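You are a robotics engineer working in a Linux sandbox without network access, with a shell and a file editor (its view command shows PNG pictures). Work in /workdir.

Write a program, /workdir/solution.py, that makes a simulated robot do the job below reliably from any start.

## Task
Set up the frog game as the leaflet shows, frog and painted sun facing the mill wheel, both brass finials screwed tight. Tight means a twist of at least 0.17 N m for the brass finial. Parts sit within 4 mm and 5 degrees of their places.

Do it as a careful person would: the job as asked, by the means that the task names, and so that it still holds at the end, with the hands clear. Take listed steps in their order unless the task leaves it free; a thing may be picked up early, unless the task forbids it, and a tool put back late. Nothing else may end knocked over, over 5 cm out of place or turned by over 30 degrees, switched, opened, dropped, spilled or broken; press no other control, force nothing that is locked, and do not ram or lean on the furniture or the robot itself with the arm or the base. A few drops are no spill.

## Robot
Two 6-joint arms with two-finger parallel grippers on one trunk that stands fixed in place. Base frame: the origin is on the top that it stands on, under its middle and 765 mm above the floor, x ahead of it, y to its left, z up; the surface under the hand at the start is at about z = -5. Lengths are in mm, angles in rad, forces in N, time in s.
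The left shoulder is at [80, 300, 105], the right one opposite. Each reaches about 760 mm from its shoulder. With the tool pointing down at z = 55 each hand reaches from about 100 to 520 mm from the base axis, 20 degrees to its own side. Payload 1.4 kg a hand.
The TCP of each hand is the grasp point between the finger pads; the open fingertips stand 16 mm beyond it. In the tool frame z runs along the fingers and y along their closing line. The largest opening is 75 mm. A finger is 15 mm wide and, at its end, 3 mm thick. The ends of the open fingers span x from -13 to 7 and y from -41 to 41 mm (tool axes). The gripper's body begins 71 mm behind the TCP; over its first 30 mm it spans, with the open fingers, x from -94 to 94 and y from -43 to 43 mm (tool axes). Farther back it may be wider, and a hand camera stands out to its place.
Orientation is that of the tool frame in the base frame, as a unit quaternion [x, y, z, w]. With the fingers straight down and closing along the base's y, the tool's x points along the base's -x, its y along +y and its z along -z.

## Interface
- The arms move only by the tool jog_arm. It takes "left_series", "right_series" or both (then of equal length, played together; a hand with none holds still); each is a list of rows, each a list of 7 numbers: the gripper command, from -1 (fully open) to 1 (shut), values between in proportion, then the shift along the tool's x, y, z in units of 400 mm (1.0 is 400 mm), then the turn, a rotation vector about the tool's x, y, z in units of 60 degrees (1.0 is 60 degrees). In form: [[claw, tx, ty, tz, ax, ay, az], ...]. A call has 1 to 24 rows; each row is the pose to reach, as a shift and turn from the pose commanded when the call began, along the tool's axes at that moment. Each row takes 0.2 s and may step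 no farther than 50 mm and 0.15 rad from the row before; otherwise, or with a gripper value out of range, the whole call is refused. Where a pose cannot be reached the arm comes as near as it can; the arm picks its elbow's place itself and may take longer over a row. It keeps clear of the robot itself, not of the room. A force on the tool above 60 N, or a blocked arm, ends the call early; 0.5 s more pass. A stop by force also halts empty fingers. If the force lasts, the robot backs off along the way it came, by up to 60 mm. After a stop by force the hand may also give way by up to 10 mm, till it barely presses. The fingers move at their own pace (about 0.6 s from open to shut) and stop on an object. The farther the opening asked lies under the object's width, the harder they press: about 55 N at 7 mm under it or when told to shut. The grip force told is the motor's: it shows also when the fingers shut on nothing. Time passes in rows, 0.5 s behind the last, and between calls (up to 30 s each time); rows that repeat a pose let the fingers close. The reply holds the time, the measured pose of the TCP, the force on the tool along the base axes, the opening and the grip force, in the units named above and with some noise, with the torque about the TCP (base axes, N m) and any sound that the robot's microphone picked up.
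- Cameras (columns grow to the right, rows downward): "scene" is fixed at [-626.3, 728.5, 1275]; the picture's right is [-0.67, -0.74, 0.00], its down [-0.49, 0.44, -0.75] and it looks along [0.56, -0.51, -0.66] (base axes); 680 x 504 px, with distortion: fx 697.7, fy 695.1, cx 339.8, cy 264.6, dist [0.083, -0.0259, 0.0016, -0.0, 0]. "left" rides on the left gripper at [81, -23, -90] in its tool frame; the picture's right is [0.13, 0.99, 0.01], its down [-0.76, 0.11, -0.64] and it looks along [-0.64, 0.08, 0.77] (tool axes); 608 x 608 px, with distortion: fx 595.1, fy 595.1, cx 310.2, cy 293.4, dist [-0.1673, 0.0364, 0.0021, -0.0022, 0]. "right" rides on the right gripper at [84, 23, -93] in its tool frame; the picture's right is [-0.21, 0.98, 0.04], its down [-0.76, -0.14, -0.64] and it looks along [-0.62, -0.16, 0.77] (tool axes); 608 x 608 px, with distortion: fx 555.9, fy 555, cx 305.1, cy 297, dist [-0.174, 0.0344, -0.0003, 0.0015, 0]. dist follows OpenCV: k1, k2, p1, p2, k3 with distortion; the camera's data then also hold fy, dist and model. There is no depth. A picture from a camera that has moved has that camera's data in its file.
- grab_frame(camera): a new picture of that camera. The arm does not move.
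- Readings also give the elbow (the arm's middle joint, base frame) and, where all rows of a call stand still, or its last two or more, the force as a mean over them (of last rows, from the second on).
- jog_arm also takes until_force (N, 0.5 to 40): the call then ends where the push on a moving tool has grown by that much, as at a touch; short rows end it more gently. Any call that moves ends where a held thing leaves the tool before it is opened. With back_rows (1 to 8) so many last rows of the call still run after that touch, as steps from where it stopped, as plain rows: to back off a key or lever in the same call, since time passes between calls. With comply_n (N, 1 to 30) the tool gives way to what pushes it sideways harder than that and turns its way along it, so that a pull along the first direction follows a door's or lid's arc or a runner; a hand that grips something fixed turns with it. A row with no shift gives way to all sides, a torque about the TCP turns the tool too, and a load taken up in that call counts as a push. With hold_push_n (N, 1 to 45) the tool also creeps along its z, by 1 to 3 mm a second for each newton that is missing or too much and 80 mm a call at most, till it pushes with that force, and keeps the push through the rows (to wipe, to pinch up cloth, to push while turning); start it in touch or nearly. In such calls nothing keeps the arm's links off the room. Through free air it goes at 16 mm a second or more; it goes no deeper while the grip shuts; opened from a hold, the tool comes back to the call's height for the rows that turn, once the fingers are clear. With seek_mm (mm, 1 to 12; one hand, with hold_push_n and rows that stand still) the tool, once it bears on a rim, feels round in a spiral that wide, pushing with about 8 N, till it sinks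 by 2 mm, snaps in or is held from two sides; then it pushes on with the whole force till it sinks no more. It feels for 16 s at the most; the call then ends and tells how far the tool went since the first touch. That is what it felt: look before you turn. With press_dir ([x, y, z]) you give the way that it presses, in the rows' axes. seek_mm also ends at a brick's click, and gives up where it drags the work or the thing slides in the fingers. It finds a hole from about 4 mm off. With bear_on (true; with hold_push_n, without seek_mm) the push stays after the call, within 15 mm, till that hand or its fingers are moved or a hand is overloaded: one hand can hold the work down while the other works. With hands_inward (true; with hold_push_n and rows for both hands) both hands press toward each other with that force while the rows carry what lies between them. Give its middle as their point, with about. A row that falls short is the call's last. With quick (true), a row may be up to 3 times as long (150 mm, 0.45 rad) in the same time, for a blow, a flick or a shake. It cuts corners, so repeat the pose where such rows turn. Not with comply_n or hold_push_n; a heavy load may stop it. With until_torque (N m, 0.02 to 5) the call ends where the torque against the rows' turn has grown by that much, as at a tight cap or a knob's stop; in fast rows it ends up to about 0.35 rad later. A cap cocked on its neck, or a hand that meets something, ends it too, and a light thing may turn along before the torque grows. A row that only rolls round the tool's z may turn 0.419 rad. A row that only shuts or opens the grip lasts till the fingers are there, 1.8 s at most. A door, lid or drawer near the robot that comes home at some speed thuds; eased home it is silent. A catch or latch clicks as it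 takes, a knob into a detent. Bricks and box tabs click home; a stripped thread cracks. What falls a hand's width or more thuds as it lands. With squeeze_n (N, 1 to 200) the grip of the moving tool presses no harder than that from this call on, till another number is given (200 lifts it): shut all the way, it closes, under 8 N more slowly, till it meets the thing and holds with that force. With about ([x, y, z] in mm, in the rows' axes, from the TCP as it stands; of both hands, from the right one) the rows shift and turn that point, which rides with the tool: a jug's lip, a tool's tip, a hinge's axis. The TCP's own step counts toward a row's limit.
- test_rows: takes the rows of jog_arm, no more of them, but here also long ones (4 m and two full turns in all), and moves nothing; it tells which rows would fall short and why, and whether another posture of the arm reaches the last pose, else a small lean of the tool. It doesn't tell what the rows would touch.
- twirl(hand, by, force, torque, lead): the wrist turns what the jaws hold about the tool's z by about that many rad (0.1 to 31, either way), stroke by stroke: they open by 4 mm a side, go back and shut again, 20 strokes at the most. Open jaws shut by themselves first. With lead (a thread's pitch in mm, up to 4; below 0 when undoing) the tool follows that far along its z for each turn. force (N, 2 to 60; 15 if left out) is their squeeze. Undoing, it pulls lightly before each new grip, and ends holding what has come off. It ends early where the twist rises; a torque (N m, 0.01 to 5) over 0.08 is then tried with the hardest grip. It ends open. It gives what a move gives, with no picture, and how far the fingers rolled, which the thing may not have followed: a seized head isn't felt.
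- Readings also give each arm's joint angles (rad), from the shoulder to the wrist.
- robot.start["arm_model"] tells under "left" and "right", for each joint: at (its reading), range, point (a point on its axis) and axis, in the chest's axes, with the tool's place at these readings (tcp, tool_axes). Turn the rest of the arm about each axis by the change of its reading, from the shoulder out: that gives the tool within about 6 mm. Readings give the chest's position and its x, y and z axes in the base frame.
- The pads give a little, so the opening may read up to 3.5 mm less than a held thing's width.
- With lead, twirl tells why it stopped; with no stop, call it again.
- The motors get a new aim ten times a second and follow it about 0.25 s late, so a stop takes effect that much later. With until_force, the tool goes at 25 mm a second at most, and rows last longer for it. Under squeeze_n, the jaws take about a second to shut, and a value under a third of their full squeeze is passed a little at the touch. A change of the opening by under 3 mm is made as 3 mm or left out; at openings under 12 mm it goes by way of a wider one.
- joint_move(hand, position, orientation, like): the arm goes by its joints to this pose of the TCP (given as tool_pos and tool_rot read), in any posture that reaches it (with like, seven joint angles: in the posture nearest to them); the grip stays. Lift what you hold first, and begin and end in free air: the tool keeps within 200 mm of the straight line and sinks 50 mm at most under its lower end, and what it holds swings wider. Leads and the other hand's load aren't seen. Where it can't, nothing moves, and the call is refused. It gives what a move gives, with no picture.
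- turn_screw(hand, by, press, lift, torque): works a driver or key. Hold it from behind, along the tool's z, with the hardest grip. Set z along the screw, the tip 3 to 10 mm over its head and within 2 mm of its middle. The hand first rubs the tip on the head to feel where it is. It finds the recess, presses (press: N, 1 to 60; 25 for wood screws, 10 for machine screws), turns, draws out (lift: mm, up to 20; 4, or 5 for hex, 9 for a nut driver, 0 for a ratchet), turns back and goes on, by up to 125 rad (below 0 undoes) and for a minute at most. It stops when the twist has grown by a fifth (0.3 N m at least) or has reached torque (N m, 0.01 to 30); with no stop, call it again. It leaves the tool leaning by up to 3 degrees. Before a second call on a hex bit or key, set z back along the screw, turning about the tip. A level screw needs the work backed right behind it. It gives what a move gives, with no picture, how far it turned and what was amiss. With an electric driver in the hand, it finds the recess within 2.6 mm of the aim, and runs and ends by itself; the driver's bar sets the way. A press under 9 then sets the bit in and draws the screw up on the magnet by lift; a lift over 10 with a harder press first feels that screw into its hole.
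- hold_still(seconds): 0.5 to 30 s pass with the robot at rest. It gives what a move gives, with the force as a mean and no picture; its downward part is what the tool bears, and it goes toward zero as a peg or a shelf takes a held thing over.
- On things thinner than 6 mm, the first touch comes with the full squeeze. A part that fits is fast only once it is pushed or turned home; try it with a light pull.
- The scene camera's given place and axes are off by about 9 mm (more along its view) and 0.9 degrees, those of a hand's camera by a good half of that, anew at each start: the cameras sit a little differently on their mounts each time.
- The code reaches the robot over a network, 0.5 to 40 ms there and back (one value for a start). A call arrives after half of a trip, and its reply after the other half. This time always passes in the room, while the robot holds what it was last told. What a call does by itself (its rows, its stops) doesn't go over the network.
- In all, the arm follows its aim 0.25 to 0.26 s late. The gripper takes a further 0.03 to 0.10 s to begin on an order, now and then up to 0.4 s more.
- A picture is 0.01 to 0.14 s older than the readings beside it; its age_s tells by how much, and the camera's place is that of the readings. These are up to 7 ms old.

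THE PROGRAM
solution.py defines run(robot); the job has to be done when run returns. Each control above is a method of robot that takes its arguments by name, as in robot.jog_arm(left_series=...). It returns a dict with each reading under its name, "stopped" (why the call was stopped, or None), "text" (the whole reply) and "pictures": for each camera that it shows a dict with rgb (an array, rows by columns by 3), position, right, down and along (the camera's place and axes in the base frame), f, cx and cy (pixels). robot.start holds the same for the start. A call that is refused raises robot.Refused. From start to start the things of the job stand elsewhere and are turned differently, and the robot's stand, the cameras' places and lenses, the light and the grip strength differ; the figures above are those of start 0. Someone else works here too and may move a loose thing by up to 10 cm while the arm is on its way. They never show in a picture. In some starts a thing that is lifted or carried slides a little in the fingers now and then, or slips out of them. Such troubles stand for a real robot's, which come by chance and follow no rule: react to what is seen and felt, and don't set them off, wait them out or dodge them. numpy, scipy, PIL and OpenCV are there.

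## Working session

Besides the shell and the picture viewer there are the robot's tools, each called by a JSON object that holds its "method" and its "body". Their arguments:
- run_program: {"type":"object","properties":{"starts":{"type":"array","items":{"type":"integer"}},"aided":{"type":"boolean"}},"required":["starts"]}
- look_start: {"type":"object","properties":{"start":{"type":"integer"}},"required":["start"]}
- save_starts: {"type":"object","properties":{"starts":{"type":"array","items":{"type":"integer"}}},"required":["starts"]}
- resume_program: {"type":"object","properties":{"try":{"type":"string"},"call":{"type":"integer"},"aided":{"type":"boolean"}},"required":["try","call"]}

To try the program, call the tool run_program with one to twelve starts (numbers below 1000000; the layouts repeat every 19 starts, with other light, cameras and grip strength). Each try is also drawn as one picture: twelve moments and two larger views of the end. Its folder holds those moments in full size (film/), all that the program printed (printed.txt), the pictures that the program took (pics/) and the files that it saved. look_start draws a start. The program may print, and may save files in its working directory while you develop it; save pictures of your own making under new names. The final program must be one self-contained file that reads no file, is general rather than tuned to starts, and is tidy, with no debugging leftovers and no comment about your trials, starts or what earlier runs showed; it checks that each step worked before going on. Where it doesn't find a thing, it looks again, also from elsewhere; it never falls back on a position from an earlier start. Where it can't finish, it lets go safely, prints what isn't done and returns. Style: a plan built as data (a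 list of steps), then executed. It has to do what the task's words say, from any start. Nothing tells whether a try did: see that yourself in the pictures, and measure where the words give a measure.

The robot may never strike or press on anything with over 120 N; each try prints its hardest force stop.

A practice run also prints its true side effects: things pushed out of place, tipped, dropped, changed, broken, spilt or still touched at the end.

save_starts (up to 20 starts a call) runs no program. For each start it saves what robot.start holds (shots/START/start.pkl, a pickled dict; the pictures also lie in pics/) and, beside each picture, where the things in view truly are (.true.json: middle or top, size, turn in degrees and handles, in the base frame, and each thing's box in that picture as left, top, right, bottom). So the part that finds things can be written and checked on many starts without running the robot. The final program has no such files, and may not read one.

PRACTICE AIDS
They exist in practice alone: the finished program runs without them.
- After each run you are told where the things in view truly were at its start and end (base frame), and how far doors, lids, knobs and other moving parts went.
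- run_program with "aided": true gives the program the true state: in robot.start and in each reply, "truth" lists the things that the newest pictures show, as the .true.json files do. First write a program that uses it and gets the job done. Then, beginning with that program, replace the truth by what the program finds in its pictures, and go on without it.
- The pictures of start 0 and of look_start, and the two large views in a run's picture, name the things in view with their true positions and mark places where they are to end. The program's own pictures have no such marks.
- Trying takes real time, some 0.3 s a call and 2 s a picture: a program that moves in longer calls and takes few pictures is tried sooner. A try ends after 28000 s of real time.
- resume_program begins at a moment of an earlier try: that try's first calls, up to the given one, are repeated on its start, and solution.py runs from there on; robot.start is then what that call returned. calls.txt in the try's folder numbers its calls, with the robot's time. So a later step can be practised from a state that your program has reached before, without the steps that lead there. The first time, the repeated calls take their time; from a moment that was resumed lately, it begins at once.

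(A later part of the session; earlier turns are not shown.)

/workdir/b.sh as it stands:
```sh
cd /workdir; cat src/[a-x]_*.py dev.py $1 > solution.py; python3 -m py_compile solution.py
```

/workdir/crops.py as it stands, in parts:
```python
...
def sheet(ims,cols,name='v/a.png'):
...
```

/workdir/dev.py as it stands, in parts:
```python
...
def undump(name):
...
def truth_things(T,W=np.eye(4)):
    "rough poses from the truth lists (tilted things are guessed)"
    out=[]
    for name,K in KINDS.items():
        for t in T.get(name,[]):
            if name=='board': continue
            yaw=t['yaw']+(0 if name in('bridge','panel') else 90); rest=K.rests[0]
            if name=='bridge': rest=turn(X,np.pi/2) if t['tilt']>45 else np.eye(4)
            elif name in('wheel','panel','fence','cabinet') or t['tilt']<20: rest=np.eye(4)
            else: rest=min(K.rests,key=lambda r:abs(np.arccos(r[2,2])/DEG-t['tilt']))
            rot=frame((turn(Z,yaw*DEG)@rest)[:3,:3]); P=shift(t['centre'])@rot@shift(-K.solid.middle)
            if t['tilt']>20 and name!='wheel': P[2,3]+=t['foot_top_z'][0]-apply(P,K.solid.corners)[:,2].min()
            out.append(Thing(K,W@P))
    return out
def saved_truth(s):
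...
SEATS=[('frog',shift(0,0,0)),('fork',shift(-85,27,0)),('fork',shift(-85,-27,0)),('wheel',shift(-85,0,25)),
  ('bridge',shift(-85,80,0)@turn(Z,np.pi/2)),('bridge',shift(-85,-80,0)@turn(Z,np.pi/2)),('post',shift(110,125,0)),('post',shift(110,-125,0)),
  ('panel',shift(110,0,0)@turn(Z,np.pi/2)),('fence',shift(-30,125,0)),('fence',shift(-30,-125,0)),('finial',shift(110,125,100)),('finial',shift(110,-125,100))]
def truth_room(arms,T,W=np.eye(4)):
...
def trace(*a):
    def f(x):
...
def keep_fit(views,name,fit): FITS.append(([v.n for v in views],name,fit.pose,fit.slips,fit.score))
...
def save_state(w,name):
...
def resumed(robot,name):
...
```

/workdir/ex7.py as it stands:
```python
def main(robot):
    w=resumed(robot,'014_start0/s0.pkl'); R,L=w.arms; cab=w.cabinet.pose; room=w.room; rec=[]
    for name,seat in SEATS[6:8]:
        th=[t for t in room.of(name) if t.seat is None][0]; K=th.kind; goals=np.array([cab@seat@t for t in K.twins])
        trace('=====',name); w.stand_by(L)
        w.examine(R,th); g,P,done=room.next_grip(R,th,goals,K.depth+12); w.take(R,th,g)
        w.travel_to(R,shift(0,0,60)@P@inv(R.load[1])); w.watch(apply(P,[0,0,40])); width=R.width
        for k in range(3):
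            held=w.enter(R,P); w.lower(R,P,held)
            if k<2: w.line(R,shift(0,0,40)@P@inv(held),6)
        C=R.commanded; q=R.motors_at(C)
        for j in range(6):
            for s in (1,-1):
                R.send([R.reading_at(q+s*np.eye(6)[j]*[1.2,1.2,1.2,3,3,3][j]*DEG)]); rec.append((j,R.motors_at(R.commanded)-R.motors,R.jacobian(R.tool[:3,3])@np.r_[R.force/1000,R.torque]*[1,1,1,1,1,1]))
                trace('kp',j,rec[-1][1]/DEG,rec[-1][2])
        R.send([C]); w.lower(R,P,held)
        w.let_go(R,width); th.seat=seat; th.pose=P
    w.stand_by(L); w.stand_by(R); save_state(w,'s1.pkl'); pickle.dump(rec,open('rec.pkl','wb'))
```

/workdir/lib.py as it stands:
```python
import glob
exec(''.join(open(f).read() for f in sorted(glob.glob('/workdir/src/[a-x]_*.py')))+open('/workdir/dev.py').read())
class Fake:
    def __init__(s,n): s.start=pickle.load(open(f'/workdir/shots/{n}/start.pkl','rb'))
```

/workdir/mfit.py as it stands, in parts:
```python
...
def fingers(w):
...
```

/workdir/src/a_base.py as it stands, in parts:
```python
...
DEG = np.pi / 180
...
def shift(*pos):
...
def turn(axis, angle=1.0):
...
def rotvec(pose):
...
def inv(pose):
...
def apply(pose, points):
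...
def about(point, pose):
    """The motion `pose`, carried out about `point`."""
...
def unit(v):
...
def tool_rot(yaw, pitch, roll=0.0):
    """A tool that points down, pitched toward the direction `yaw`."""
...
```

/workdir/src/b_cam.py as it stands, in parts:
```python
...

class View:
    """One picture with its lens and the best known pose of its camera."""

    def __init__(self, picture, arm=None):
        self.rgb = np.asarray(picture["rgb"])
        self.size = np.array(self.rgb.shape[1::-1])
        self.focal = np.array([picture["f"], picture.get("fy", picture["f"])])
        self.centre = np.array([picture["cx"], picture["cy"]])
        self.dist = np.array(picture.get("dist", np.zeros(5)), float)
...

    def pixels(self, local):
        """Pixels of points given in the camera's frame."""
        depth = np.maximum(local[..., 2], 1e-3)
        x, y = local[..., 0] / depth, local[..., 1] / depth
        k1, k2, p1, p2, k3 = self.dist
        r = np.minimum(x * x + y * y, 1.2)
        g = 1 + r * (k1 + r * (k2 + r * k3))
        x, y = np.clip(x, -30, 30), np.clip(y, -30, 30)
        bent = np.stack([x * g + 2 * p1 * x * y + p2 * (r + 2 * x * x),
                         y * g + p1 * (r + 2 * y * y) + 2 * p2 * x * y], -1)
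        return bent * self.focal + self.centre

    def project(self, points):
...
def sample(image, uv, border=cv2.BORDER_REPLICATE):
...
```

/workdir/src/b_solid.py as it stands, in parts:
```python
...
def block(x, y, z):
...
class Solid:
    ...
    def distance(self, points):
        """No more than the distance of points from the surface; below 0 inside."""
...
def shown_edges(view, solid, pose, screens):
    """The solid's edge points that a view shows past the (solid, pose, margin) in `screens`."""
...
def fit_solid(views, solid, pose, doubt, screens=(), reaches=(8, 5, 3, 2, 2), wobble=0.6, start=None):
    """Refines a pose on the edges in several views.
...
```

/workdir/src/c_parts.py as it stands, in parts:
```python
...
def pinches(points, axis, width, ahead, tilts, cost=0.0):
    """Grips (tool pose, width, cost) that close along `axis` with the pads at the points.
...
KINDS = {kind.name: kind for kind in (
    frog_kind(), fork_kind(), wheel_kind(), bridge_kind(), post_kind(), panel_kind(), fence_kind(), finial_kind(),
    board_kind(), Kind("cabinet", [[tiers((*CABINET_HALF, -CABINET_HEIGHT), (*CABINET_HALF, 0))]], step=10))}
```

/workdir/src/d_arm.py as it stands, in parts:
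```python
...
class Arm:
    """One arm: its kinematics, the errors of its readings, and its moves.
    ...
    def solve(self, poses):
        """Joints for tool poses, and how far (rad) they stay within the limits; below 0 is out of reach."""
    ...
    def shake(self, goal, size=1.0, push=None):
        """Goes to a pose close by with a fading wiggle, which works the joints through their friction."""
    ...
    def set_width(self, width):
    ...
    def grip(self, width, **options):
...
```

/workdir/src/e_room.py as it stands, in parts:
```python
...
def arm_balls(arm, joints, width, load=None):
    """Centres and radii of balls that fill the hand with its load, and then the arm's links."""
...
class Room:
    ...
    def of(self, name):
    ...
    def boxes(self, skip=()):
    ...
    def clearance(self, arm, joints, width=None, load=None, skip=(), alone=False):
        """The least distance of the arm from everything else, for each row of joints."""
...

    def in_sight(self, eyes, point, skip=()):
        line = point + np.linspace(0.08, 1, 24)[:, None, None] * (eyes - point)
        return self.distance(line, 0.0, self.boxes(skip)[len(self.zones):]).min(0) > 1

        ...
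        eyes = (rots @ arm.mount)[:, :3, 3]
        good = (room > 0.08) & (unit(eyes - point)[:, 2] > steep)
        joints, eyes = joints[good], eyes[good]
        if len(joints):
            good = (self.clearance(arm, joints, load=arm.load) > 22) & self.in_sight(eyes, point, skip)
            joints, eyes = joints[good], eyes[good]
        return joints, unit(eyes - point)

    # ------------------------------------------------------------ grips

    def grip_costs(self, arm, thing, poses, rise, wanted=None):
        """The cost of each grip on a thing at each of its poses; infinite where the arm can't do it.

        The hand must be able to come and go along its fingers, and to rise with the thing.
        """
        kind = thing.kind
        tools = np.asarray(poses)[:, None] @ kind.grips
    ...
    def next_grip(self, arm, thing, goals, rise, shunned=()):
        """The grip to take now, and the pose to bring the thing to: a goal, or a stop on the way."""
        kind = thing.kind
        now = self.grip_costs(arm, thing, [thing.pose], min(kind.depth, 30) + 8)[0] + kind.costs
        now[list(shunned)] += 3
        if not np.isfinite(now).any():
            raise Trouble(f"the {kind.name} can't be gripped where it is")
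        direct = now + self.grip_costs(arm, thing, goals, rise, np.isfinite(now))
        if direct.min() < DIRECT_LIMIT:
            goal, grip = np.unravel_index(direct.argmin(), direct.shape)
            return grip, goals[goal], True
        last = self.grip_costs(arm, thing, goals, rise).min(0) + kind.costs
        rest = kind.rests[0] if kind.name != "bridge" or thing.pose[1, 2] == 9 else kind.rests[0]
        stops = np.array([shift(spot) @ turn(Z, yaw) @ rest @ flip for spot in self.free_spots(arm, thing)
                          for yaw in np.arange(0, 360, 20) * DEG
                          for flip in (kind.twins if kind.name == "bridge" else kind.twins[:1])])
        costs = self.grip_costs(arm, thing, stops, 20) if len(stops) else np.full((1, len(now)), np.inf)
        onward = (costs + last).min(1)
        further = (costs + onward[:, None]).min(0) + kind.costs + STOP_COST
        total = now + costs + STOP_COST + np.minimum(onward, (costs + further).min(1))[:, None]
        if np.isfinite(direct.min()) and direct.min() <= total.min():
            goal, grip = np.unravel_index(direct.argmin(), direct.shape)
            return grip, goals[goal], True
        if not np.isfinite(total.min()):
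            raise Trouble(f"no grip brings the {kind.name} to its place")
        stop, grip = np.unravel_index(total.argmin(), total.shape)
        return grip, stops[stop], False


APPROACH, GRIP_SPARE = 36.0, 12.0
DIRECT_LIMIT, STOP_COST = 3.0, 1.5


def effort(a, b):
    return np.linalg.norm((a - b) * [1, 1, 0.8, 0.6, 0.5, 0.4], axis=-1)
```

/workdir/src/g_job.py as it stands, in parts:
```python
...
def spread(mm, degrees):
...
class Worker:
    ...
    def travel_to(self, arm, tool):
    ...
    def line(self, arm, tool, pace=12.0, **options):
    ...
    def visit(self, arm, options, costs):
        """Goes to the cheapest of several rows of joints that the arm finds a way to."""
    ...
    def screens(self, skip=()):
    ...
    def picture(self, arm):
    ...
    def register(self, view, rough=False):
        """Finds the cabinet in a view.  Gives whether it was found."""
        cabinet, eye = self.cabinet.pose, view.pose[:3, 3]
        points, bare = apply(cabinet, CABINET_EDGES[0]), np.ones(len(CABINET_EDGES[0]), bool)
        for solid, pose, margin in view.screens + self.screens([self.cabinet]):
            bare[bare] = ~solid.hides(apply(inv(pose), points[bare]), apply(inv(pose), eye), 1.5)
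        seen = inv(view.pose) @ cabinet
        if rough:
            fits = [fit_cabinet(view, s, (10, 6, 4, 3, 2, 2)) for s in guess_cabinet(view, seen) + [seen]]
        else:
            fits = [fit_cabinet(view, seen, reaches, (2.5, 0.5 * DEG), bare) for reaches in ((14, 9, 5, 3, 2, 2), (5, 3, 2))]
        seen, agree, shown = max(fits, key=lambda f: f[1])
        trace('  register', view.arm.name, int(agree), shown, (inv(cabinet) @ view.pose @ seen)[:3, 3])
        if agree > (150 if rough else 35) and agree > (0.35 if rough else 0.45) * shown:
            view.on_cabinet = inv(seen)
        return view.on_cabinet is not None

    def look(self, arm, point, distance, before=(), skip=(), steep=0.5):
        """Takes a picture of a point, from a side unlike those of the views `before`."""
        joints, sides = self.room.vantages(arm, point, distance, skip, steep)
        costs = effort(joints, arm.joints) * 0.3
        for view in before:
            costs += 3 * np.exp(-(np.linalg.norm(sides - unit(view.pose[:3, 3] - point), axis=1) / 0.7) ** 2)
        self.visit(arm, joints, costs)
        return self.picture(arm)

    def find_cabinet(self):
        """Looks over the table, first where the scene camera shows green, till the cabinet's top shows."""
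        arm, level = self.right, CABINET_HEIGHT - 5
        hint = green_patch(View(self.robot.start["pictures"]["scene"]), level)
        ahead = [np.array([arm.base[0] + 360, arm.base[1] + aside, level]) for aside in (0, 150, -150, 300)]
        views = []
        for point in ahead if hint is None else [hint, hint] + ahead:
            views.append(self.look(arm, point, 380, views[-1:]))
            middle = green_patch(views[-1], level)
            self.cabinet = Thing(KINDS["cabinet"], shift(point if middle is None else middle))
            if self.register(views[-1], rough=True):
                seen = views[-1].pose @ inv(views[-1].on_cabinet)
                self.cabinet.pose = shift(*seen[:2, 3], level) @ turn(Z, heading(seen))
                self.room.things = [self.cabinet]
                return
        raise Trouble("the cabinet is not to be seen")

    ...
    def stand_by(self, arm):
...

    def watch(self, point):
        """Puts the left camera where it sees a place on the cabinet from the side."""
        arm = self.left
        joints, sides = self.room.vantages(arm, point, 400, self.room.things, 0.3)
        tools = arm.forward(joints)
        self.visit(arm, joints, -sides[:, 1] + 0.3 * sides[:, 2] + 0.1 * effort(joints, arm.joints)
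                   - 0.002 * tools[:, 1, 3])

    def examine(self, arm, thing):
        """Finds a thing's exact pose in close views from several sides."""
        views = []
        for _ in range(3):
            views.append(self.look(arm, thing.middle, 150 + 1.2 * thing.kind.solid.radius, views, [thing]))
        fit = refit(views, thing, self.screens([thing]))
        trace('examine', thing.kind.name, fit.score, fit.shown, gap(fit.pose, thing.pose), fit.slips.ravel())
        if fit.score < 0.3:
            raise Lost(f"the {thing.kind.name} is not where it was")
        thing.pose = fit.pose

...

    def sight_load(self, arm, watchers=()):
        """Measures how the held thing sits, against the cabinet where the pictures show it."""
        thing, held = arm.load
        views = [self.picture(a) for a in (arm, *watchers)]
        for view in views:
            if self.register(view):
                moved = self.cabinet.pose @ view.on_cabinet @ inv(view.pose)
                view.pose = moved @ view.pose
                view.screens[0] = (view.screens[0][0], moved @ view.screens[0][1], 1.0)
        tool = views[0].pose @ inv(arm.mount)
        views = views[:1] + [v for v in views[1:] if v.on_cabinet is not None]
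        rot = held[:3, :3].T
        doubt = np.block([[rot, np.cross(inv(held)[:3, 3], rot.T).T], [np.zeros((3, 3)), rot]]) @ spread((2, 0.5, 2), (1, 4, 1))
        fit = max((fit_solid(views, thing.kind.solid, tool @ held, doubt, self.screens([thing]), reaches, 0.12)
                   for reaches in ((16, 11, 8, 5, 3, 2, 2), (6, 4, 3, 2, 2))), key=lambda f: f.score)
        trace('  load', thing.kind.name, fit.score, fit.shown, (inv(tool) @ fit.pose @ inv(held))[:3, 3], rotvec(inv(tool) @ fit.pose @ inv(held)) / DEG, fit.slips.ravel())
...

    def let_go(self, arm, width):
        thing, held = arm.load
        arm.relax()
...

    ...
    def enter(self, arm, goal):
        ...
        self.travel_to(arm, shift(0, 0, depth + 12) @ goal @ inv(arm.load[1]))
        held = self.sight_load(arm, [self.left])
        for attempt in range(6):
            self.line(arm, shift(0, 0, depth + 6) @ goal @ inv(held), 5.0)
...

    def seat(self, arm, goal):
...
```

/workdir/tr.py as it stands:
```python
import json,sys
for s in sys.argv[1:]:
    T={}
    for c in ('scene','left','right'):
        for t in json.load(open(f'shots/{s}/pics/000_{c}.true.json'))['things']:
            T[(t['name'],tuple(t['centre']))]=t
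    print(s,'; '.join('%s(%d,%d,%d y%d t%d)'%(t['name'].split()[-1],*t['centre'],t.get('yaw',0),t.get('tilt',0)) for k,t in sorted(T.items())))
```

View /workdir/v/a.png

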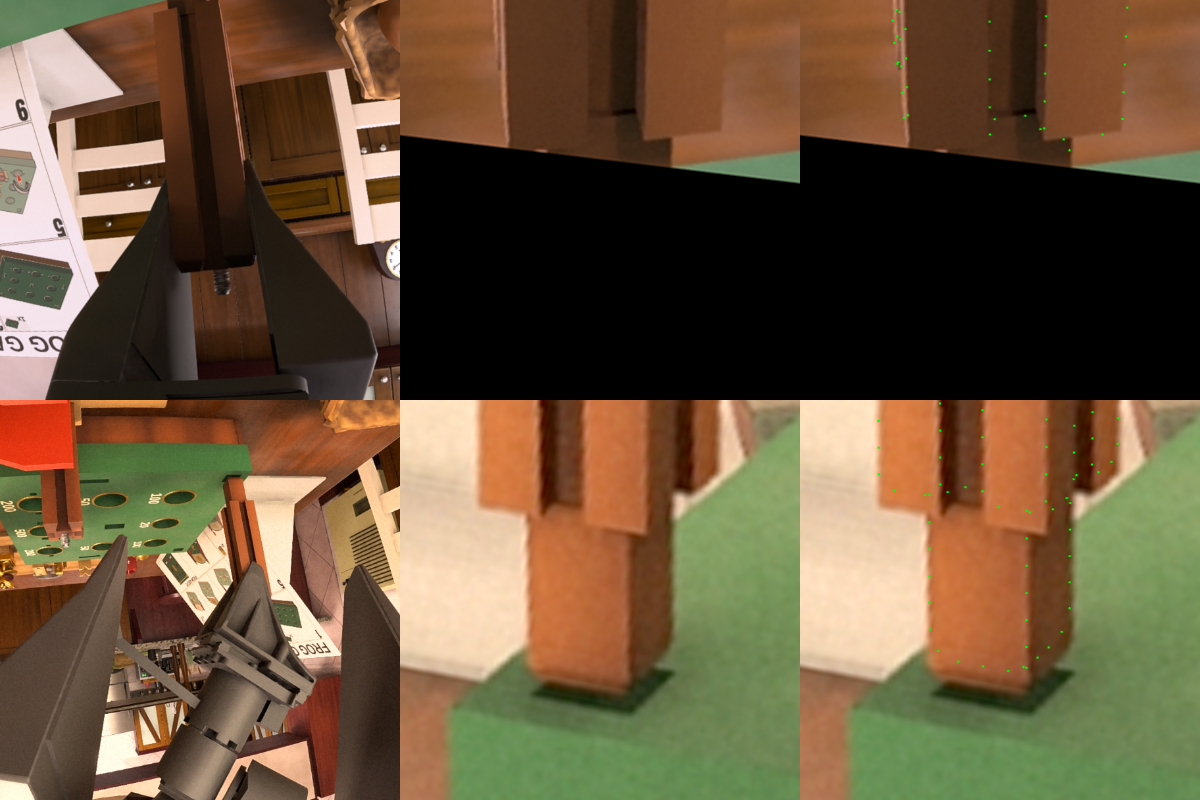

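```bash
cd /workdir; python3 - <<'E'
s=open('src/b_cam.py').read()
s=s.replace('''    def pixels(self, local):''','''    def edge_maps(self, scale=1):
        """For each of several directions, where the picture shows an edge across it; padded by MAP_BORDER."""
        if scale not in self.cache:
            du, dv = (cv2.Sobel(self.tones, cv2.CV_32F, *order, scale=1 / 8) for order in ((1, 0), (0, 1)))
            uu, uv, vv = (du * du).sum(2), (du * dv).sum(2), (dv * dv).sum(2)
            slopes = [np.sqrt(np.abs(c * c * uu + 2 * c * s * uv + s * s * vv))
                      for c, s in np.float32([(np.cos(a), np.sin(a)) for a in np.arange(SLANTS) * np.pi / SLANTS])]
            maps = []
            for across, along in zip(slopes, np.roll(slopes, SLANTS // 2, 0)):
                crest = (across / (cv2.dilate(across, np.ones((3, 3))) + 1e-6)) ** 3
                edge = np.clip((across - 1.5 * along - self.grain) / (2.5 * self.grain), 0, 1) * crest
                edge = cv2.GaussianBlur(cv2.dilate(edge, np.ones((2 * scale - 1,) * 2)), (0, 0), 0.6 * scale)
                maps.append(np.pad(edge[::scale, ::scale], MAP_BORDER))
            self.cache[scale] = np.array(maps)
        return self.cache[scale]

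    def match(self, uv, normal, weight, span, scale=1):
        """How much of an outline lies on edges, for all its shifts by up to `span` steps of `scale` pixels."""
        windows = np.lib.stride_tricks.sliding_window_view(self.edge_maps(scale), (2 * span + 1,) * 2, (1, 2))
        slant = np.rint(np.arctan2(normal[:, 1], normal[:, 0]) * SLANTS / np.pi).astype(int) % SLANTS
        u, v = np.clip(np.rint(uv / scale).astype(int) + MAP_BORDER - span, 0, np.array(windows.shape[2:0:-1]) - 1).T
        return np.tensordot(weight.astype(np.float32), windows[slant, v, u], 1)

    def pixels(self, local):''')
s=s.replace('''class View:''','''SLANTS, MAP_BORDER = 12, 60


class View:''')
open('src/b_cam.py','w').write(s)
s=open('src/b_solid.py').read()
s+='''

def find_solid(views, solid, pose, span, doubt, screens=(), wobble=0.15):
    """Like fit_solid, for a solid that may lie as far as `span` mm off along each axis."""
    ticks = np.linspace(-span, span, 2 * int(span / 0.5) + 1)
    shifts = np.stack(np.meshgrid(ticks, ticks, ticks), -1).reshape(len(ticks), -1, 3)
    total = np.zeros(shifts.shape[:2])
    for view in views:
        index, uv, normal, weight = shown_edges(view, solid, pose, [*screens, *view.screens])
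        if len(index) > 3:
            middle = apply(pose, solid.points[index].mean(0))
            moves = view.project(middle + shifts) - view.project(middle)
            reach = min(int(np.abs(moves).max()) + 1, MAP_BORDER)
            total += sample(view.match(uv, normal, weight, reach), moves + reach)
    best = shifts.reshape(-1, 3)[(total * (1 - 0.05 * (shifts ** 2).sum(-1) / span ** 2)).argmax()]
    return fit_solid(views, solid, pose, doubt, screens, (5, 4, 3, 2, 2), wobble, shift(best) @ pose)
'''
open('src/b_solid.py','w').write(s)

s=open('src/e_room.py').read()
a=s.index("    def in_sight("); b=s.index("    # ------------------------------------------------------------ grips")
s=s[:a]+'''    def in_sight(self, arm, eyes, point, skip=()):
        """For each eye, the share of a small ball round `point` that things and the other arm leave in view."""
        spots = point + 8 * np.vstack([np.eye(3), -np.eye(3)[:2]])[:, None]
        lines = spots + np.linspace(0.25, 1, 18)[:, None, None, None] ** 2 * (eyes - spots)
        apart = self.distance(lines, 0.0, self.boxes(skip)[len(self.zones):])
        for other in self.arms:
            if other is not arm:
                centres, sizes = arm_balls(other, other.joints, other.width)
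                apart = np.minimum(apart, (cdist(lines.reshape(-1, 3), centres) - sizes).min(1).reshape(apart.shape))
        return (apart.min(0) > 1).mean(0)

    def vantages(self, arm, point, distance, skip=(), steep=0.5):
        """Joints from which the hand's camera sees `point` just beyond the fingertips, the sides
        from which it then looks, and the share that is hidden."""
        rots = LOOKING.copy()
        sight = arm.mount[:3, 3] + distance * unit(np.array([0, 0, 50]) - arm.mount[:3, 3])
        rots[:, :3, 3] = point - rots[:, :3, :3] @ sight
        joints, room = arm.solve(rots)
        eyes = (rots @ arm.mount)[:, :3, 3]
        good = np.flatnonzero((room > 0.08) & (unit(eyes - point)[:, 2] > steep))
        good = good[::len(good) // 150 + 1]
        good = good[self.clearance(arm, joints[good], load=arm.load) > 22]
        hidden = 1 - self.in_sight(arm, eyes[good], point, skip) if len(good) else np.zeros(0)
        return joints[good], unit(eyes[good] - point), hidden

'''+s[b:]
s=s.replace('''DIRECT_LIMIT, STOP_COST = 3.0, 1.5
''','''DIRECT_LIMIT, STOP_COST = 3.0, 1.5
LOOKING = np.array([tool_rot(*angles) for angles in itertools.product(
    np.arange(-180, 180, 15) * DEG, np.arange(0, 71, 14) * DEG, np.arange(-110, 111, 22) * DEG)])
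''')
s=s.replace('''rest = kind.rests[0] if kind.name != "bridge" or thing.pose[1, 2] == 9 else kind.rests[0]''','''rest = kind.rests[0]''')
open('src/e_room.py','w').write(s)

s=open('src/g_job.py').read()
a=s.index("    def look("); b=s.index("    def find_cabinet(")
s=s[:a]+'''    def look(self, arm, point, distance, before=(), skip=(), steep=0.5):
        """Takes a picture of a point, from a side unlike those of the views `before`."""
        options, costs = [], []
        for farther in (1, 1.35, 1.8):
            joints, sides, hidden = self.room.vantages(arm, point, distance * farther, skip, steep)
            cost = 0.3 * effort(joints, arm.joints) + 5 * hidden + 1.2 * farther
            for view in before:
                cost += 3 * np.exp(-(np.linalg.norm(sides - unit(view.pose[:3, 3] - point), axis=1) / 0.7) ** 2)
            options.append(joints)
            costs.append(cost)
        self.visit(arm, np.vstack(options), np.concatenate(costs))
        return self.picture(arm)

'''+s[b:]
a=s.index("    def watch("); b=s.index("    def examine(")
s=s[:a]+s[b:]
a=s.index("    def sight_load("); b=s.index("    def let_go(")
s=s[:a]+'''    def sight_load(self, arm):
        """Measures how the held thing sits in the fingers.  Gives the view."""
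        (thing, held), view = arm.load, self.picture(arm)
        rot = held[:3, :3].T
        doubt = np.block([[rot, np.cross(inv(held)[:3, 3], rot.T).T], [np.zeros((3, 3)), rot]]) @ spread((2, 0.5, 2), (1, 4, 1))
        fit = max((fit_solid([view], thing.kind.solid, arm.tool @ held, doubt, self.screens([thing]), reaches, 0.05)
                   for reaches in ((16, 11, 8, 5, 3, 2, 2), (6, 4, 3, 2, 2))), key=lambda f: f.score)
        trace('  load', thing.kind.name, fit.score, fit.shown, (inv(arm.tool) @ fit.pose @ inv(held))[:3, 3], rotvec(inv(arm.tool) @ fit.pose @ inv(held)) / DEG)
        arm.load = (thing, inv(arm.tool) @ fit.pose)
        return view

    def anchored(self, views):
        """The views that show the cabinet, with their cameras placed by it."""
        views = [v for v in views if self.register(v)]
        for view in views:
            moved = self.cabinet.pose @ view.on_cabinet @ inv(view.pose)
            view.pose = moved @ view.pose
            view.screens[0] = (view.screens[0][0], moved @ view.screens[0][1], 1.0)
        return views

    def locate_load(self, arm, views, held, span):
        """The pose on the tool that puts the held thing where the views show it against the cabinet."""
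        thing, views = arm.load[0], self.anchored(views)
        fit = find_solid(views, thing.kind.solid, arm.tool @ held, span, spread(span / 2, span / 5), self.screens([thing]), 0.1)
        trace('  locate', len(views), fit.score, fit.shown, fit.pose[:3, 3] - (arm.tool @ held)[:3, 3], rotvec(fit.pose @ inv(arm.tool @ held)) / DEG, fit.slips.ravel(), *[unit(v.pose[:3, 3] - fit.pose[:3, 3]) for v in views] * (span > 2))
        keep_fit(views, thing.kind.name, fit)
        return inv(arm.tool) @ fit.pose

'''+s[b:]
s=s.replace('''        held = self.sight_load(arm, [self.left])
        for attempt''','''        views = [self.sight_load(arm)]
        views = views * self.register(views[0])
        while len(views) < 2:
            views.append(self.look(self.left, apply(goal, 15 * Z), 260, views, [self.cabinet], 0.25))
        held = self.locate_load(arm, views, arm.load[1], 6.0)
        for attempt''')
s=s.replace("held = self.sight_load(arm, [self.left])","held = self.locate_load(arm, [self.picture(a) for a in {v.arm for v in views}], held, 1.0)")
s=s.replace("        trace('  register', view.arm.name, int(agree), shown, (inv(cabinet) @ view.pose @ seen)[:3, 3])\n","        trace('   register', view.arm.name, int(agree), shown, (inv(cabinet) @ view.pose @ seen)[:3, 3])\n")
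open('src/g_job.py','w').write(s)
E
sed -i 's/w.travel_to(R,shift(0,0,60)@P@inv(R.load\[1\])); w.watch(apply(P,\[0,0,40\])); //' ex7.py; sh b.sh ex7.py
cat > t11.py <<'E'
from mfit import *
V,kw=undump('runs/016_start0/views.pkl'); N={v.n:v for v in V}; S=KINDS['post'].solid; ims=[]
ns,name,pose,slips,sc=kw['fits'][3]
v=N[ns[1]]; t=time.time(); v.edge_maps(); print(time.time()-t); f=find_solid([v],S,pose,6,spread(3,1.2)); print(time.time()-t,f.score,f.pose[:3,3]-pose[:3,3])
E
python3 t11.py
```

```text
0.14283990859985352
0.1552867889404297 0.7554950287967475 [-0.57  1.   -2.7 ]
```

{"method": "resume_program", "body": {"try": "014_start0", "call": 62}}

```text
start 0: the program ran to its end; ended at 439 s after 228 calls; force stops 0; side effects: none; picture: runs/017_start0/film.png
truly, at the start (base frame, mm): frog game cabinet middle [431.0, -191.0, 26.0], turned -88.0 degrees; grooved post middle [227.0, -6.0, 73.0], turned 91.0 degrees; side fence middle [289.0, 118.0, 59.0], turned -86.0 degrees; mill fork middle [364.0, -384.0, 30.0], turned -88.0 degrees; arched bridge middle [198.0, -594.0, 10.0], turned -136.0 degrees; grooved post middle [367.0, 3.0, 73.0], turned 94.0 degrees; side fence middle [293.0, 58.0, 59.0], turned -86.0 degrees; mill fork middle [358.0, -420.0, 29.0], turned 8.0 degrees; arched bridge middle [337.0, -570.0, 12.0], turned 53.0 degrees; sun panel middle [295.0, 172.0, 70.0], turned -171.0 degrees; mill wheel middle [502.0, -530.0, 20.0], turned -81.0 degrees; brass frog middle [258.0, -418.0, 38.0], turned 92.0 degrees; brass finial middle [513.0, -435.0, 20.0], turned 106.0 degrees; brass finial middle [231.0, -364.0, 20.0], turned 125.0 degrees; unsealed sauce bottle middle [527.0, 358.0, 102.0], turned 55.0 degrees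; frog board middle [357.0, -474.0, 11.0], turned -88.0 degrees
truly, at the end (base frame, mm): frog game cabinet middle [431.0, -191.0, 26.0], turned -88.0 degrees; grooved post middle [536.0, -62.0, 97.0], turned 3.0 degrees; mill fork middle [364.0, -384.0, 30.0], turned -88.0 degrees; arched bridge middle [198.0, -594.0, 10.0], turned -136.0 degrees; grooved post middle [546.0, -311.0, 97.0], turned 92.0 degrees; side fence middle [293.0, 58.0, 59.0], turned -86.0 degrees; mill fork middle [358.0, -420.0, 29.0], turned 8.0 degrees; arched bridge middle [337.0, -570.0, 12.0], turned 53.0 degrees; sun panel middle [295.0, 172.0, 70.0], turned -171.0 degrees; mill wheel middle [502.0, -530.0, 20.0], turned -81.0 degrees; brass frog middle [258.0, -418.0, 38.0], turned 92.0 degrees; brass finial middle [513.0, -435.0, 20.0], turned 106.0 degrees; brass finial middle [231.0, -364.0, 20.0], turned 125.0 degrees; capper bell middle [347.0, 496.0, 260.0], slid to -0.0 (shut 0.0, open 20.0); crown capper middle [347.0, 511.0, 180.0], turned 2.0 degrees; fence board middle [291.0, 88.0, 14.0], turned -86.0 degrees
truly, parts that move: capper bell slides from 0 (shut) to 20 (open) mm: -0 at the start, -0 to -0 on the way, -0 at the end
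```

```bash
cd /workdir; grep -vE "register|settle" runs/017_start0/log.txt | head -24 | cut -c1-170; grep -E "down -6|hover|kp|STATE" runs/017_start0/log.txt | cut -c1-120; tail -1 runs/017_start0/calls.txt
```

```text
===== post
examine post 0.83 1706.46 (6.47 0.02) [1.66 0.68 1.40 -1.04 0.87 1.60]
take post 26 0.69 542.43 [0.31 -1.26 -0.91]
  shut 25.20 [0.99 -0.15 -0.00] [-0.23 -0.06 0.02]
  lifted 25.20 [0.00 0.00 0.00 0.00 0.00 0.00] [-1.10 -0.90 -3.30] [-0.02 -0.05 -0.03]
  load post 0.80 393.50 [-2.48 -0.39 0.59] [1.97 0.38 2.56]
  locate 2 0.88 1088.98 [-2.34 3.19 -3.65] [-0.26 0.36 3.07] [0.01 0.04 0.02 -0.05] [-0.71 0.60 0.35] [-0.95 -0.20 0.23]
  locate 1 0.84 559.75 [0.08 -0.45 0.98] [0.02 0.02 -0.21] [-0.08 0.02]
  hover [-0.60 -1.25 32.4] [0.64 0.08 -0.27]
  locate 1 0.81 558.31 [0.08 0.29 0.93] [-0.05 0.01 -0.17] [-0.04 0.05]
  hover [-0.11 0.07 35.3] [0.34 0.04 0.00]
  down 3 [0.18 0.09 2.56] [0.47 0.13 -0.02] [1.20 1.80 -0.60]
  down 1 [-0.11 -0.50 -1.36] [0.35 0.18 0.09] [4.20 2.60 1.80]
  down -2 [-0.32 0.14 -2.86] [0.34 0.11 0.09] [5.70 3.70 2.20]
  down -6 [-0.16 -0.57 -7.27] [0.35 0.18 0.12] [2.10 1.40 1.10]
  lower 0 [-0.50 -0.40 13.1] [0.37 0.27 -0.02] [3.30 2.00 1.40] [-0.02 0.08 -0.02]
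  lower 0 [-0.38 -0.09 5.29] [0.36 0.17 0.03] [2.90 2.00 0.50] [-0.03 0.05 -0.01]
  lower 0 [-0.04 -0.39 -0.02] [0.36 0.18 0.01] [3.90 2.70 3.20] [-0.01 0.17 0.01]
  load post 0.84 390.65 [-0.57 -0.09 0.48] [0.07 0.56 0.10]
  locate 2 0.81 986.25 [-3.16 2.76 -4.46] [-0.05 -0.19 3.38] [-0.07 0.01 -0.07 -0.04] [-0.95 -0.20 0.25] [-0.24 0.72 0.65]
  locate 1 0.91 416.29 [1.16 -0.79 1.12] [0.15 -0.19 0.16] [0.13 -0.04]
  hover [0.44 -1.44 35.8] [0.21 0.10 0.18]
  locate 1 0.91 410.99 [-0.25 0.29 0.00] [0.06 -0.01 0.10] [-0.02 -0.00]
  hover [0.05 0.59 32.9] [0.11 -0.13 0.05]
  hover [-0.60 -1.25 32.4] [0.64 0.08 -0.27]
  hover [-0.11 0.07 35.3] [0.34 0.04 0.00]
  down -6 [-0.16 -0.57 -7.27] [0.35 0.18 0.12] [2.10 1.40 1.10]
  hover [0.44 -1.44 35.8] [0.21 0.10 0.18]
  hover [0.05 0.59 32.9] [0.11 -0.13 0.05]
  down -6 [0.54 -0.78 -4.69] [0.14 0.11 -0.25] [4.80 3.50 3.40]
  hover [-0.19 -0.30 33.9] [0.50 0.14 -0.29]
  down -6 [0.11 0.46 -5.91] [0.31 0.02 -0.11] [6.80 5.10 3.20]
kp 0 [0.44 -0.33 -0.27 -0.40 -0.65 -0.23] [-0.35 -1.39 -3.15 -2.48 0.06 0.27]
kp 0 [-0.85 -0.17 -0.51 -0.30 0.57 -0.65] [-0.86 2.32 3.76 2.63 0.07 -0.23]
kp 1 [0.06 0.81 -0.51 -0.21 0.92 -0.34] [-0.98 1.33 3.33 2.70 0.33 -0.19]
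kp 1 [-0.05 -0.88 0.13 -0.93 0.36 -0.40] [0.75 -0.63 -2.47 -2.19 -0.27 0.25]
kp 2 [0.02 0.41 0.04 0.14 0.46 -0.39] [0.18 -1.02 -1.55 -1.06 -0.09 0.14]
kp 2 [-0.14 0.33 -0.96 -0.95 0.32 0.04] [-1.13 2.33 4.29 3.22 0.25 -0.22]
kp 3 [0.02 0.18 0.19 1.94 0.31 -0.22] [0.32 -0.61 -1.42 -1.19 -0.13 0.13]
kp 3 [-0.15 0.27 -0.51 -3.14 0.31 0.03] [-0.23 -0.96 -1.14 -0.59 0.06 0.06]
kp 4 [-0.51 -0.12 -0.05 -0.71 1.64 -0.70] [0.14 0.54 1.34 1.12 -0.15 -0.05]
kp 4 [-0.08 0.11 -0.31 -0.40 -1.88 0.02] [0.70 -1.74 -3.06 -2.17 -0.08 0.11]
kp 5 [-0.04 0.03 -0.50 -0.46 -0.01 1.07] [-0.29 -0.43 -0.69 -0.44 0.26 -0.25]
kp 5 [-0.08 0.05 -0.46 -0.25 0.67 -2.22] [0.11 0.31 1.50 1.30 -0.23 0.42]
  hover [0.45 1.15 33.5] [-0.25 -0.30 0.27]
  hover [0.20 -0.23 35.1] [-0.03 -0.19 -0.04]
  down -6 [-0.05 -0.12 -3.35] [-0.05 -0.28 -0.07] [2.40 -0.10 1.30]
  hover [0.19 -0.50 33.9] [-0.18 -0.05 0.01]
  down -6 [1.27 -1.21 -0.24] [0.06 0.40 -0.13] [4.30 0.00 3.90]
  hover [0.64 -0.15 33.8] [-0.07 -0.27 0.03]
  hover [1.25 0.45 34.9] [0.03 0.13 0.06]
  hover [0.90 1.79 35.0] [-0.15 0.02 -0.04]
  hover [-0.93 -1.46 34.1] [0.10 -0.19 0.16]
  down -6 [0.81 0.03 -6.95] [-0.03 -0.27 0.24] [2.80 -0.30 1.30]
  hover [-0.95 0.59 34.0] [-0.06 -0.24 0.31]
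  hover [0.15 -0.35 35.0] [-0.02 -0.28 0.13]
  down -6 [-0.65 -0.82 0.26] [0.01 0.10 0.08] [-5.30 0.80 -0.50]
  hover [-0.33 0.17 33.2] [-0.06 -0.00 0.01]
  down -6 [-0.24 0.60 -7.54] [-0.17 -0.25 0.06] [2.60 -0.10 1.20]
kp 0 [0.45 0.82 0.09 0.73 -0.58 -0.00] [-0.85 -1.62 -0.82 0.10 0.13 -0.06]
kp 0 [-0.65 0.64 0.32 0.55 0.85 -0.39] [1.63 0.76 2.56 2.12 -0.35 -0.13]
kp 1 [0.06 1.80 0.34 0.58 0.67 -0.12] [-0.06 -3.16 -2.62 -0.90 0.00 -0.02]
kp 1 [-0.10 -0.50 0.52 0.31 0.43 0.03] [-0.22 0.72 0.61 0.20 0.03 -0.06]
kp 2 [-0.14 1.25 0.41 1.43 0.27 -0.10] [-0.36 0.29 1.95 1.82 -0.01 -0.08]
kp 2 [-0.08 0.12 0.12 -0.16 0.16 -0.11] [-0.23 0.77 2.06 1.72 0.03 0.01]
kp 3 [-0.03 0.49 0.65 3.24 0.18 -0.08] [-0.14 -2.55 -3.83 -2.59 -0.03 -0.02]
kp 3 [-0.07 0.54 0.60 -2.51 0.16 -0.12] [0.08 -2.15 -2.62 -1.39 -0.09 0.08]
kp 4 [-0.24 0.70 0.39 0.55 2.30 -0.52] [0.49 -2.45 -3.50 -2.21 -0.32 0.08]
kp 4 [-0.04 0.77 0.17 0.69 -1.93 0.14] [-0.94 -0.86 -0.60 -0.10 0.41 -0.11]
kp 5 [0.06 0.69 0.26 0.68 0.18 1.94] [-0.19 -1.31 -1.33 -0.68 0.28 -0.47]
kp 5 [0.09 0.59 0.46 0.45 0.98 -1.15] [0.00 -0.69 -0.08 0.30 -0.22 0.29]
STATE s1.pkl time 438.60
290 438.6 s hold_still
```

```bash
cd /workdir; cat > t11.py <<'E'
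from mfit import *
V,kw=undump('runs/010_start0/views.pkl'); print(kw.keys())
sheet([cv2.resize(V[i].rgb[::-1,::-1,::-1],(380,380)) for i in (0,2,4,6,8,10,14,17)],4)
E
python3 t11.py; for s in $(seq 0 18); do python3 tr.py $s | tr ';' '\n' | grep -E "cabinet|panel|fence|post" | tr -d '\n'; echo " #$s"; done
```

```text
dict_keys(['cab', 'T', 'mounts'])
 cabinet(431,-191,26 y-88 t0) post(227,-6,73 y91 t0) post(367,3,73 y94 t0) fence(289,118,59 y-86 t0) fence(293,58,59 y-86 t0) panel(295,172,70 y-171 t2) #0
 cabinet(439,-249,31 y-98 t0) post(267,-34,78 y88 t0) post(407,-38,78 y88 t0) fence(338,24,64 y-92 t0) fence(340,84,64 y-92 t0) panel(342,144,77 y178 t0) #1
 cabinet(472,-211,27 y-85 t0) post(302,-34,74 y95 t0) post(442,-23,74 y9 t0) fence(362,91,60 y-85 t0) fence(367,31,60 y-85 t0) panel(358,151,73 y5 t0) #2
 cabinet(400,-336,27 y-96 t0) post(272,-115,75 y-171 t0) post(412,-106,75 y94 t0) fence(334,9,61 y-86 t0) fence(338,-50,61 y-86 t0) panel(330,69,74 y4 t0) #3
 cabinet(377,-324,31 y-98 t0) post(222,-103,79 y-90 t0) post(362,-102,79 y90 t0) fence(290,18,65 y-90 t0) fence(291,-42,65 y-90 t0) panel(290,78,78 y-180 t0) #4
 cabinet(441,-208,29 y-92 t0) post(265,7,77 y87 t0) post(405,1,77 y-88 t0) fence(337,64,63 y-93 t0) fence(340,124,63 y-93 t0) panel(343,184,76 y177 t0) #5
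 cabinet(431,-278,28 y-89 t0) post(243,-93,75 y95 t0) post(382,-82,75 y0 t0) fence(302,32,61 y-85 t0) fence(307,-27,61 y-85 t0) panel(298,92,74 y-175 t0) #6
 cabinet(451,-186,27 y-86 t0) post(274,9,75 y96 t0) post(414,25,75 y4 t0) fence(330,136,61 y-84 t0) fence(337,77,61 y-84 t0) panel(324,196,74 y-174 t0) #7
 cabinet(448,-241,27 y-89 t0) post(298,-33,74 y4 t0) post(436,-10,74 y6 t0) fence(347,97,60 y-81 t0) fence(357,38,60 y-81 t0) panel(338,156,73 y9 t0) #8
 cabinet(440,-316,22 y-93 t0) post(297,-83,69 y86 t0) post(437,-92,69 y86 t0) fence(370,-28,55 y-93 t0) fence(374,32,55 y-94 t0) panel(378,92,68 y176 t0) #9
 cabinet(404,-251,30 y-94 t0) post(273,-46,78 y-91 t0) post(413,-48,78 y-176 t0) fence(343,13,64 y-91 t0) fence(344,73,64 y-91 t0) panel(345,133,77 y-1 t0) #10
 cabinet(424,-223,21 y-90 t0) post(263,-29,69 y10 t0) post(403,-20,69 y90 t0) fence(324,95,55 y-86 t0) fence(328,35,55 y-86 t0) panel(331,147,65 y178 t2) #11
 cabinet(440,-259,26 y-86 t0) post(250,-71,74 y95 t0) post(389,-60,74 y96 t0) fence(309,54,60 y-85 t0) fence(314,-6,60 y-85 t0) panel(305,114,73 y5 t0) #12
 cabinet(437,-263,23 y-87 t0) post(264,-73,70 y-75 t0) post(401,-47,70 y7 t0) fence(310,58,56 y-79 t0) fence(321,-1,56 y-79 t0) panel(299,117,69 y-169 t0) #13
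 cabinet(357,-353,30 y-102 t0) post(247,-134,77 y163 t0) post(384,-164,77 y164 t0) fence(328,-90,63 y-102 t0) fence(341,-32,63 y-102 t0) panel(354,27,76 y-12 t0) #14
 cabinet(449,-294,23 y-86 t0) post(257,-77,70 y94 t0) post(396,-68,70 y94 t0) fence(318,47,56 y-86 t0) fence(322,-12,56 y-86 t0) panel(315,107,69 y-176 t0) #15
 cabinet(445,-173,21 y-86 t0) post(316,16,69 y5 t0) post(454,37,69 y-76 t0) fence(366,145,55 y-81 t0) fence(375,86,55 y-81 t0) panel(358,205,68 y-171 t0) #16
 cabinet(427,-287,26 y-93 t0) post(275,-32,73 y-12 t0) post(412,-62,73 y78 t0) fence(356,12,59 y-102 t0) fence(369,71,59 y-102 t0) panel(382,129,72 y-12 t0) #17
 cabinet(455,-252,30 y-85 t0) post(268,-50,77 y-85 t0) post(408,-37,77 y95 t0) fence(327,76,63 y-85 t0) fence(332,16,63 y-85 t0) panel(322,136,76 y-175 t0) #18
```

View /workdir/v/a.png

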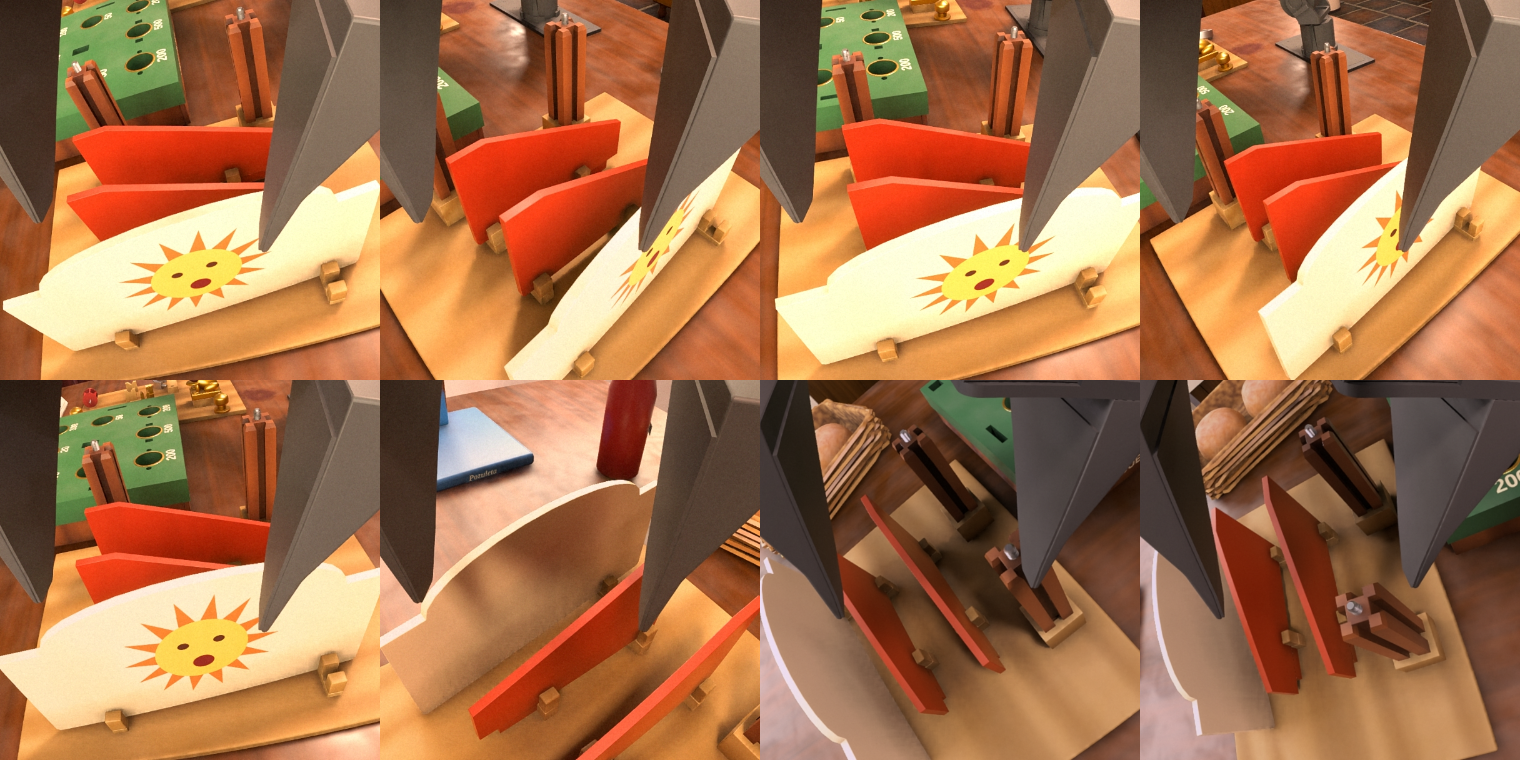

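```bash
cd /workdir; cat > t11.py <<'E'
from lib import *
def top(x): return 95+30*np.sqrt(max(1-(x/90)**2,0))
G=[(x,t,s,g[0]) for x in range(-100,101,10) for t in range(-90,91,10) for s,g in enumerate(pinches([(x,0,top(x)-10)],Y,6,-Z,[t]))]
GM=np.array([g[3] for g in G]); xs=np.array([g[0] for g in G]); ts=np.array([g[1] for g in G])
for s in range(19):
    F=Fake(s); R,L=Arm(F,'right'),Arm(F,'left'); room,cab=truth_room([R,L],saved_truth(s)); seat=cab@SEATS[8][1]
    m=np.min([L.solve(shift(0,0,h)@seat@GM)[1] for h in (108,60,25)],0); k=m.argmax()
    txt='%2d L: %.2f x%d t%d | R lean'%(s,m[k],*G[k][:2])
    for sel in ((xs==0)&(ts==0),(abs(xs)<=40)&(abs(ts)<=60)):
      for h in (108,50,0):
        for lean in range(0,60):
            m=np.where(sel,R.solve(shift(0,0,h)@seat@GM@np.array([turn(inv(g)[:3,0],lean*DEG) for g in GM]) if 0 else np.array([shift(0,0,h)@seat])@shift(0,0,0)@np.array([about(g[:3,3],turn(X,-lean*DEG))@g for g in GM[sel]]))[1].max(),-1)
            if m.max()>.05: break
        txt+=' %d'%lean
      txt+=' |'
    p=room.of('panel')[0].pose
    for A in (R,L):
        m=np.min([A.solve(shift(0,0,h)@p@GM)[1] for h in (0,30)],0); ok=m>.05
        txt+=' %s pick '%A.name[0]+(str(min((abs(t),abs(x)) for x,t in zip(xs[ok],ts[ok]))) if ok.any() else 'none')
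    print(txt)
E
python3 t11.py
```

```text
 0 L: 0.48 x70 t90 | R lean 33 24 17 | 26 15 6 | r pick (np.int64(20), np.int64(70)) l pick (np.int64(0), np.int64(0))
 1 L: -0.42 x100 t90 | R lean 34 24 17 | 24 13 5 | r pick (np.int64(30), np.int64(70)) l pick (np.int64(0), np.int64(50))
 2 L: 0.42 x100 t90 | R lean 40 30 23 | 39 29 21 | r pick (np.int64(20), np.int64(70)) l pick (np.int64(0), np.int64(50))
 3 L: -0.45 x100 t90 | R lean 30 21 13 | 29 19 11 | r pick (np.int64(0), np.int64(90)) l pick (np.int64(0), np.int64(60))
 4 L: -0.34 x100 t90 | R lean 29 19 11 | 27 17 8 | r pick (np.int64(0), np.int64(100)) l pick (np.int64(0), np.int64(50))
 5 L: 0.33 x100 t90 | R lean 35 25 18 | 26 14 6 | r pick (np.int64(60), np.int64(0)) l pick (np.int64(0), np.int64(40))
 6 L: 0.18 x100 t90 | R lean 33 24 16 | 32 22 14 | r pick (np.int64(0), np.int64(90)) l pick (np.int64(0), np.int64(40))
 7 L: 0.47 x80 t90 | R lean 37 27 20 | 33 22 13 | r pick (np.int64(30), np.int64(90)) l pick (np.int64(0), np.int64(20))
 8 L: 0.25 x100 t90 | R lean 35 25 18 | 33 22 14 | r pick (np.int64(20), np.int64(70)) l pick (np.int64(0), np.int64(30))
 9 L: -0.47 x100 t90 | R lean 33 24 17 | 32 23 15 | r pick (np.int64(10), np.int64(90)) l pick (np.int64(0), np.int64(70))
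10 L: 0.35 x100 t90 | R lean 30 21 13 | 24 13 5 | r pick (np.int64(20), np.int64(90)) l pick (np.int64(0), np.int64(60))
11 L: 0.46 x90 t90 | R lean 31 22 14 | 25 15 7 | r pick (np.int64(30), np.int64(0)) l pick (np.int64(0), np.int64(10))
12 L: 0.44 x100 t90 | R lean 34 25 17 | 33 23 16 | r pick (np.int64(10), np.int64(80)) l pick (np.int64(0), np.int64(30))
13 L: 0.40 x100 t90 | R lean 33 24 16 | 31 22 14 | r pick (np.int64(0), np.int64(100)) l pick (np.int64(0), np.int64(0))
14 L: -0.52 x100 t90 | R lean 28 18 10 | 26 16 7 | r pick (np.int64(0), np.int64(90)) l pick (np.int64(0), np.int64(90))
15 L: 0.01 x100 t90 | R lean 35 25 18 | 33 23 16 | r pick (np.int64(10), np.int64(70)) l pick (np.int64(0), np.int64(30))
16 L: 0.49 x60 t90 | R lean 36 26 18 | 30 17 9 | r pick (np.int64(30), np.int64(70)) l pick (np.int64(0), np.int64(20))
17 L: -0.28 x100 t90 | R lean 32 23 15 | 30 20 12 | r pick (np.int64(50), np.int64(0)) l pick (np.int64(0), np.int64(60))
18 L: 0.36 x100 t90 | R lean 37 27 20 | 36 26 18 | r pick (np.int64(10), np.int64(100)) l pick (np.int64(0), np.int64(40))
```

```bash
cd /workdir; sed -i "s/yaw=t\['yaw'\]+(0 if name in('bridge','panel') else 90)/yaw=t['yaw']+{'bridge':0,'panel':180}.get(name,90)/" dev.py
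cat > ex8.py <<'E'
def main(robot):
    w=resumed(robot,'017_start0/s1.pkl'); R,L=w.arms; cab=w.cabinet.pose; room=w.room
    th=room.of('panel')[0]; th.pose=th.pose@turn(Z,np.pi); K=th.kind
    w.examine(R,th)
    M=np.array([0,0,117.]); opts=[(abs(l)+.4*abs(t),l,t,about(M,turn(X,l*DEG))@g[0]) for l in range(-40,41,2) for t in range(-30,31,5) for g in pinches([M],Y,6,-Z,[t])]
    G=th.pose@np.array([o[3] for o in opts]); m=R.solve(np.array([G,G@shift(0,0,-30),shift(0,0,25)@G]))[1].min(0)
    k=np.where(m>.06,[o[0] for o in opts],1e3).argmin(); trace('pick',opts[k][:3],m[k]); g=opts[k][3]
    R.set_width(30); w.travel_to(R,th.pose@g@shift(0,0,-30)); R.shake(th.pose@g@shift(0,0,-30))
    fit=fit_solid([w.picture(R)],K.solid,th.pose,spread(.8,.5),w.screens([th]),wobble=.1); trace('take',fit.score,fit.pose[:3,3]-th.pose[:3,3]); th.pose=fit.pose
    w.line(R,th.pose@g); trace('at',(inv(th.pose@g)@R.tool)[:3,3])
    w.look(L,apply(th.pose,M-[0,0,30]),260,[],[th],.1)
    r=R.grip(0,squeeze_n=5); trace('shut',R.width,r['right_gripper_force'],r['time_s']); r=R.grip(0); trace('shut',R.width,r['right_gripper_force'],r['time_s']); w.picture(L)
    r=w.line(R,shift(0,0,25)@th.pose@g,5); trace('lifted',R.width,r['right_gripper_force']); w.picture(L)
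    r=R.grip(0,squeeze_n=200); trace('firm',R.width,r['right_gripper_force']); w.picture(L)
    R.load=(th,inv(about(M,turn(X,-opts[k][1]*DEG))@g)); w.sight_load(R)
    w.stand_by(L); save_state(w,'s2.pkl')
E
sh b.sh ex8.py
```

```text
(no output)
```

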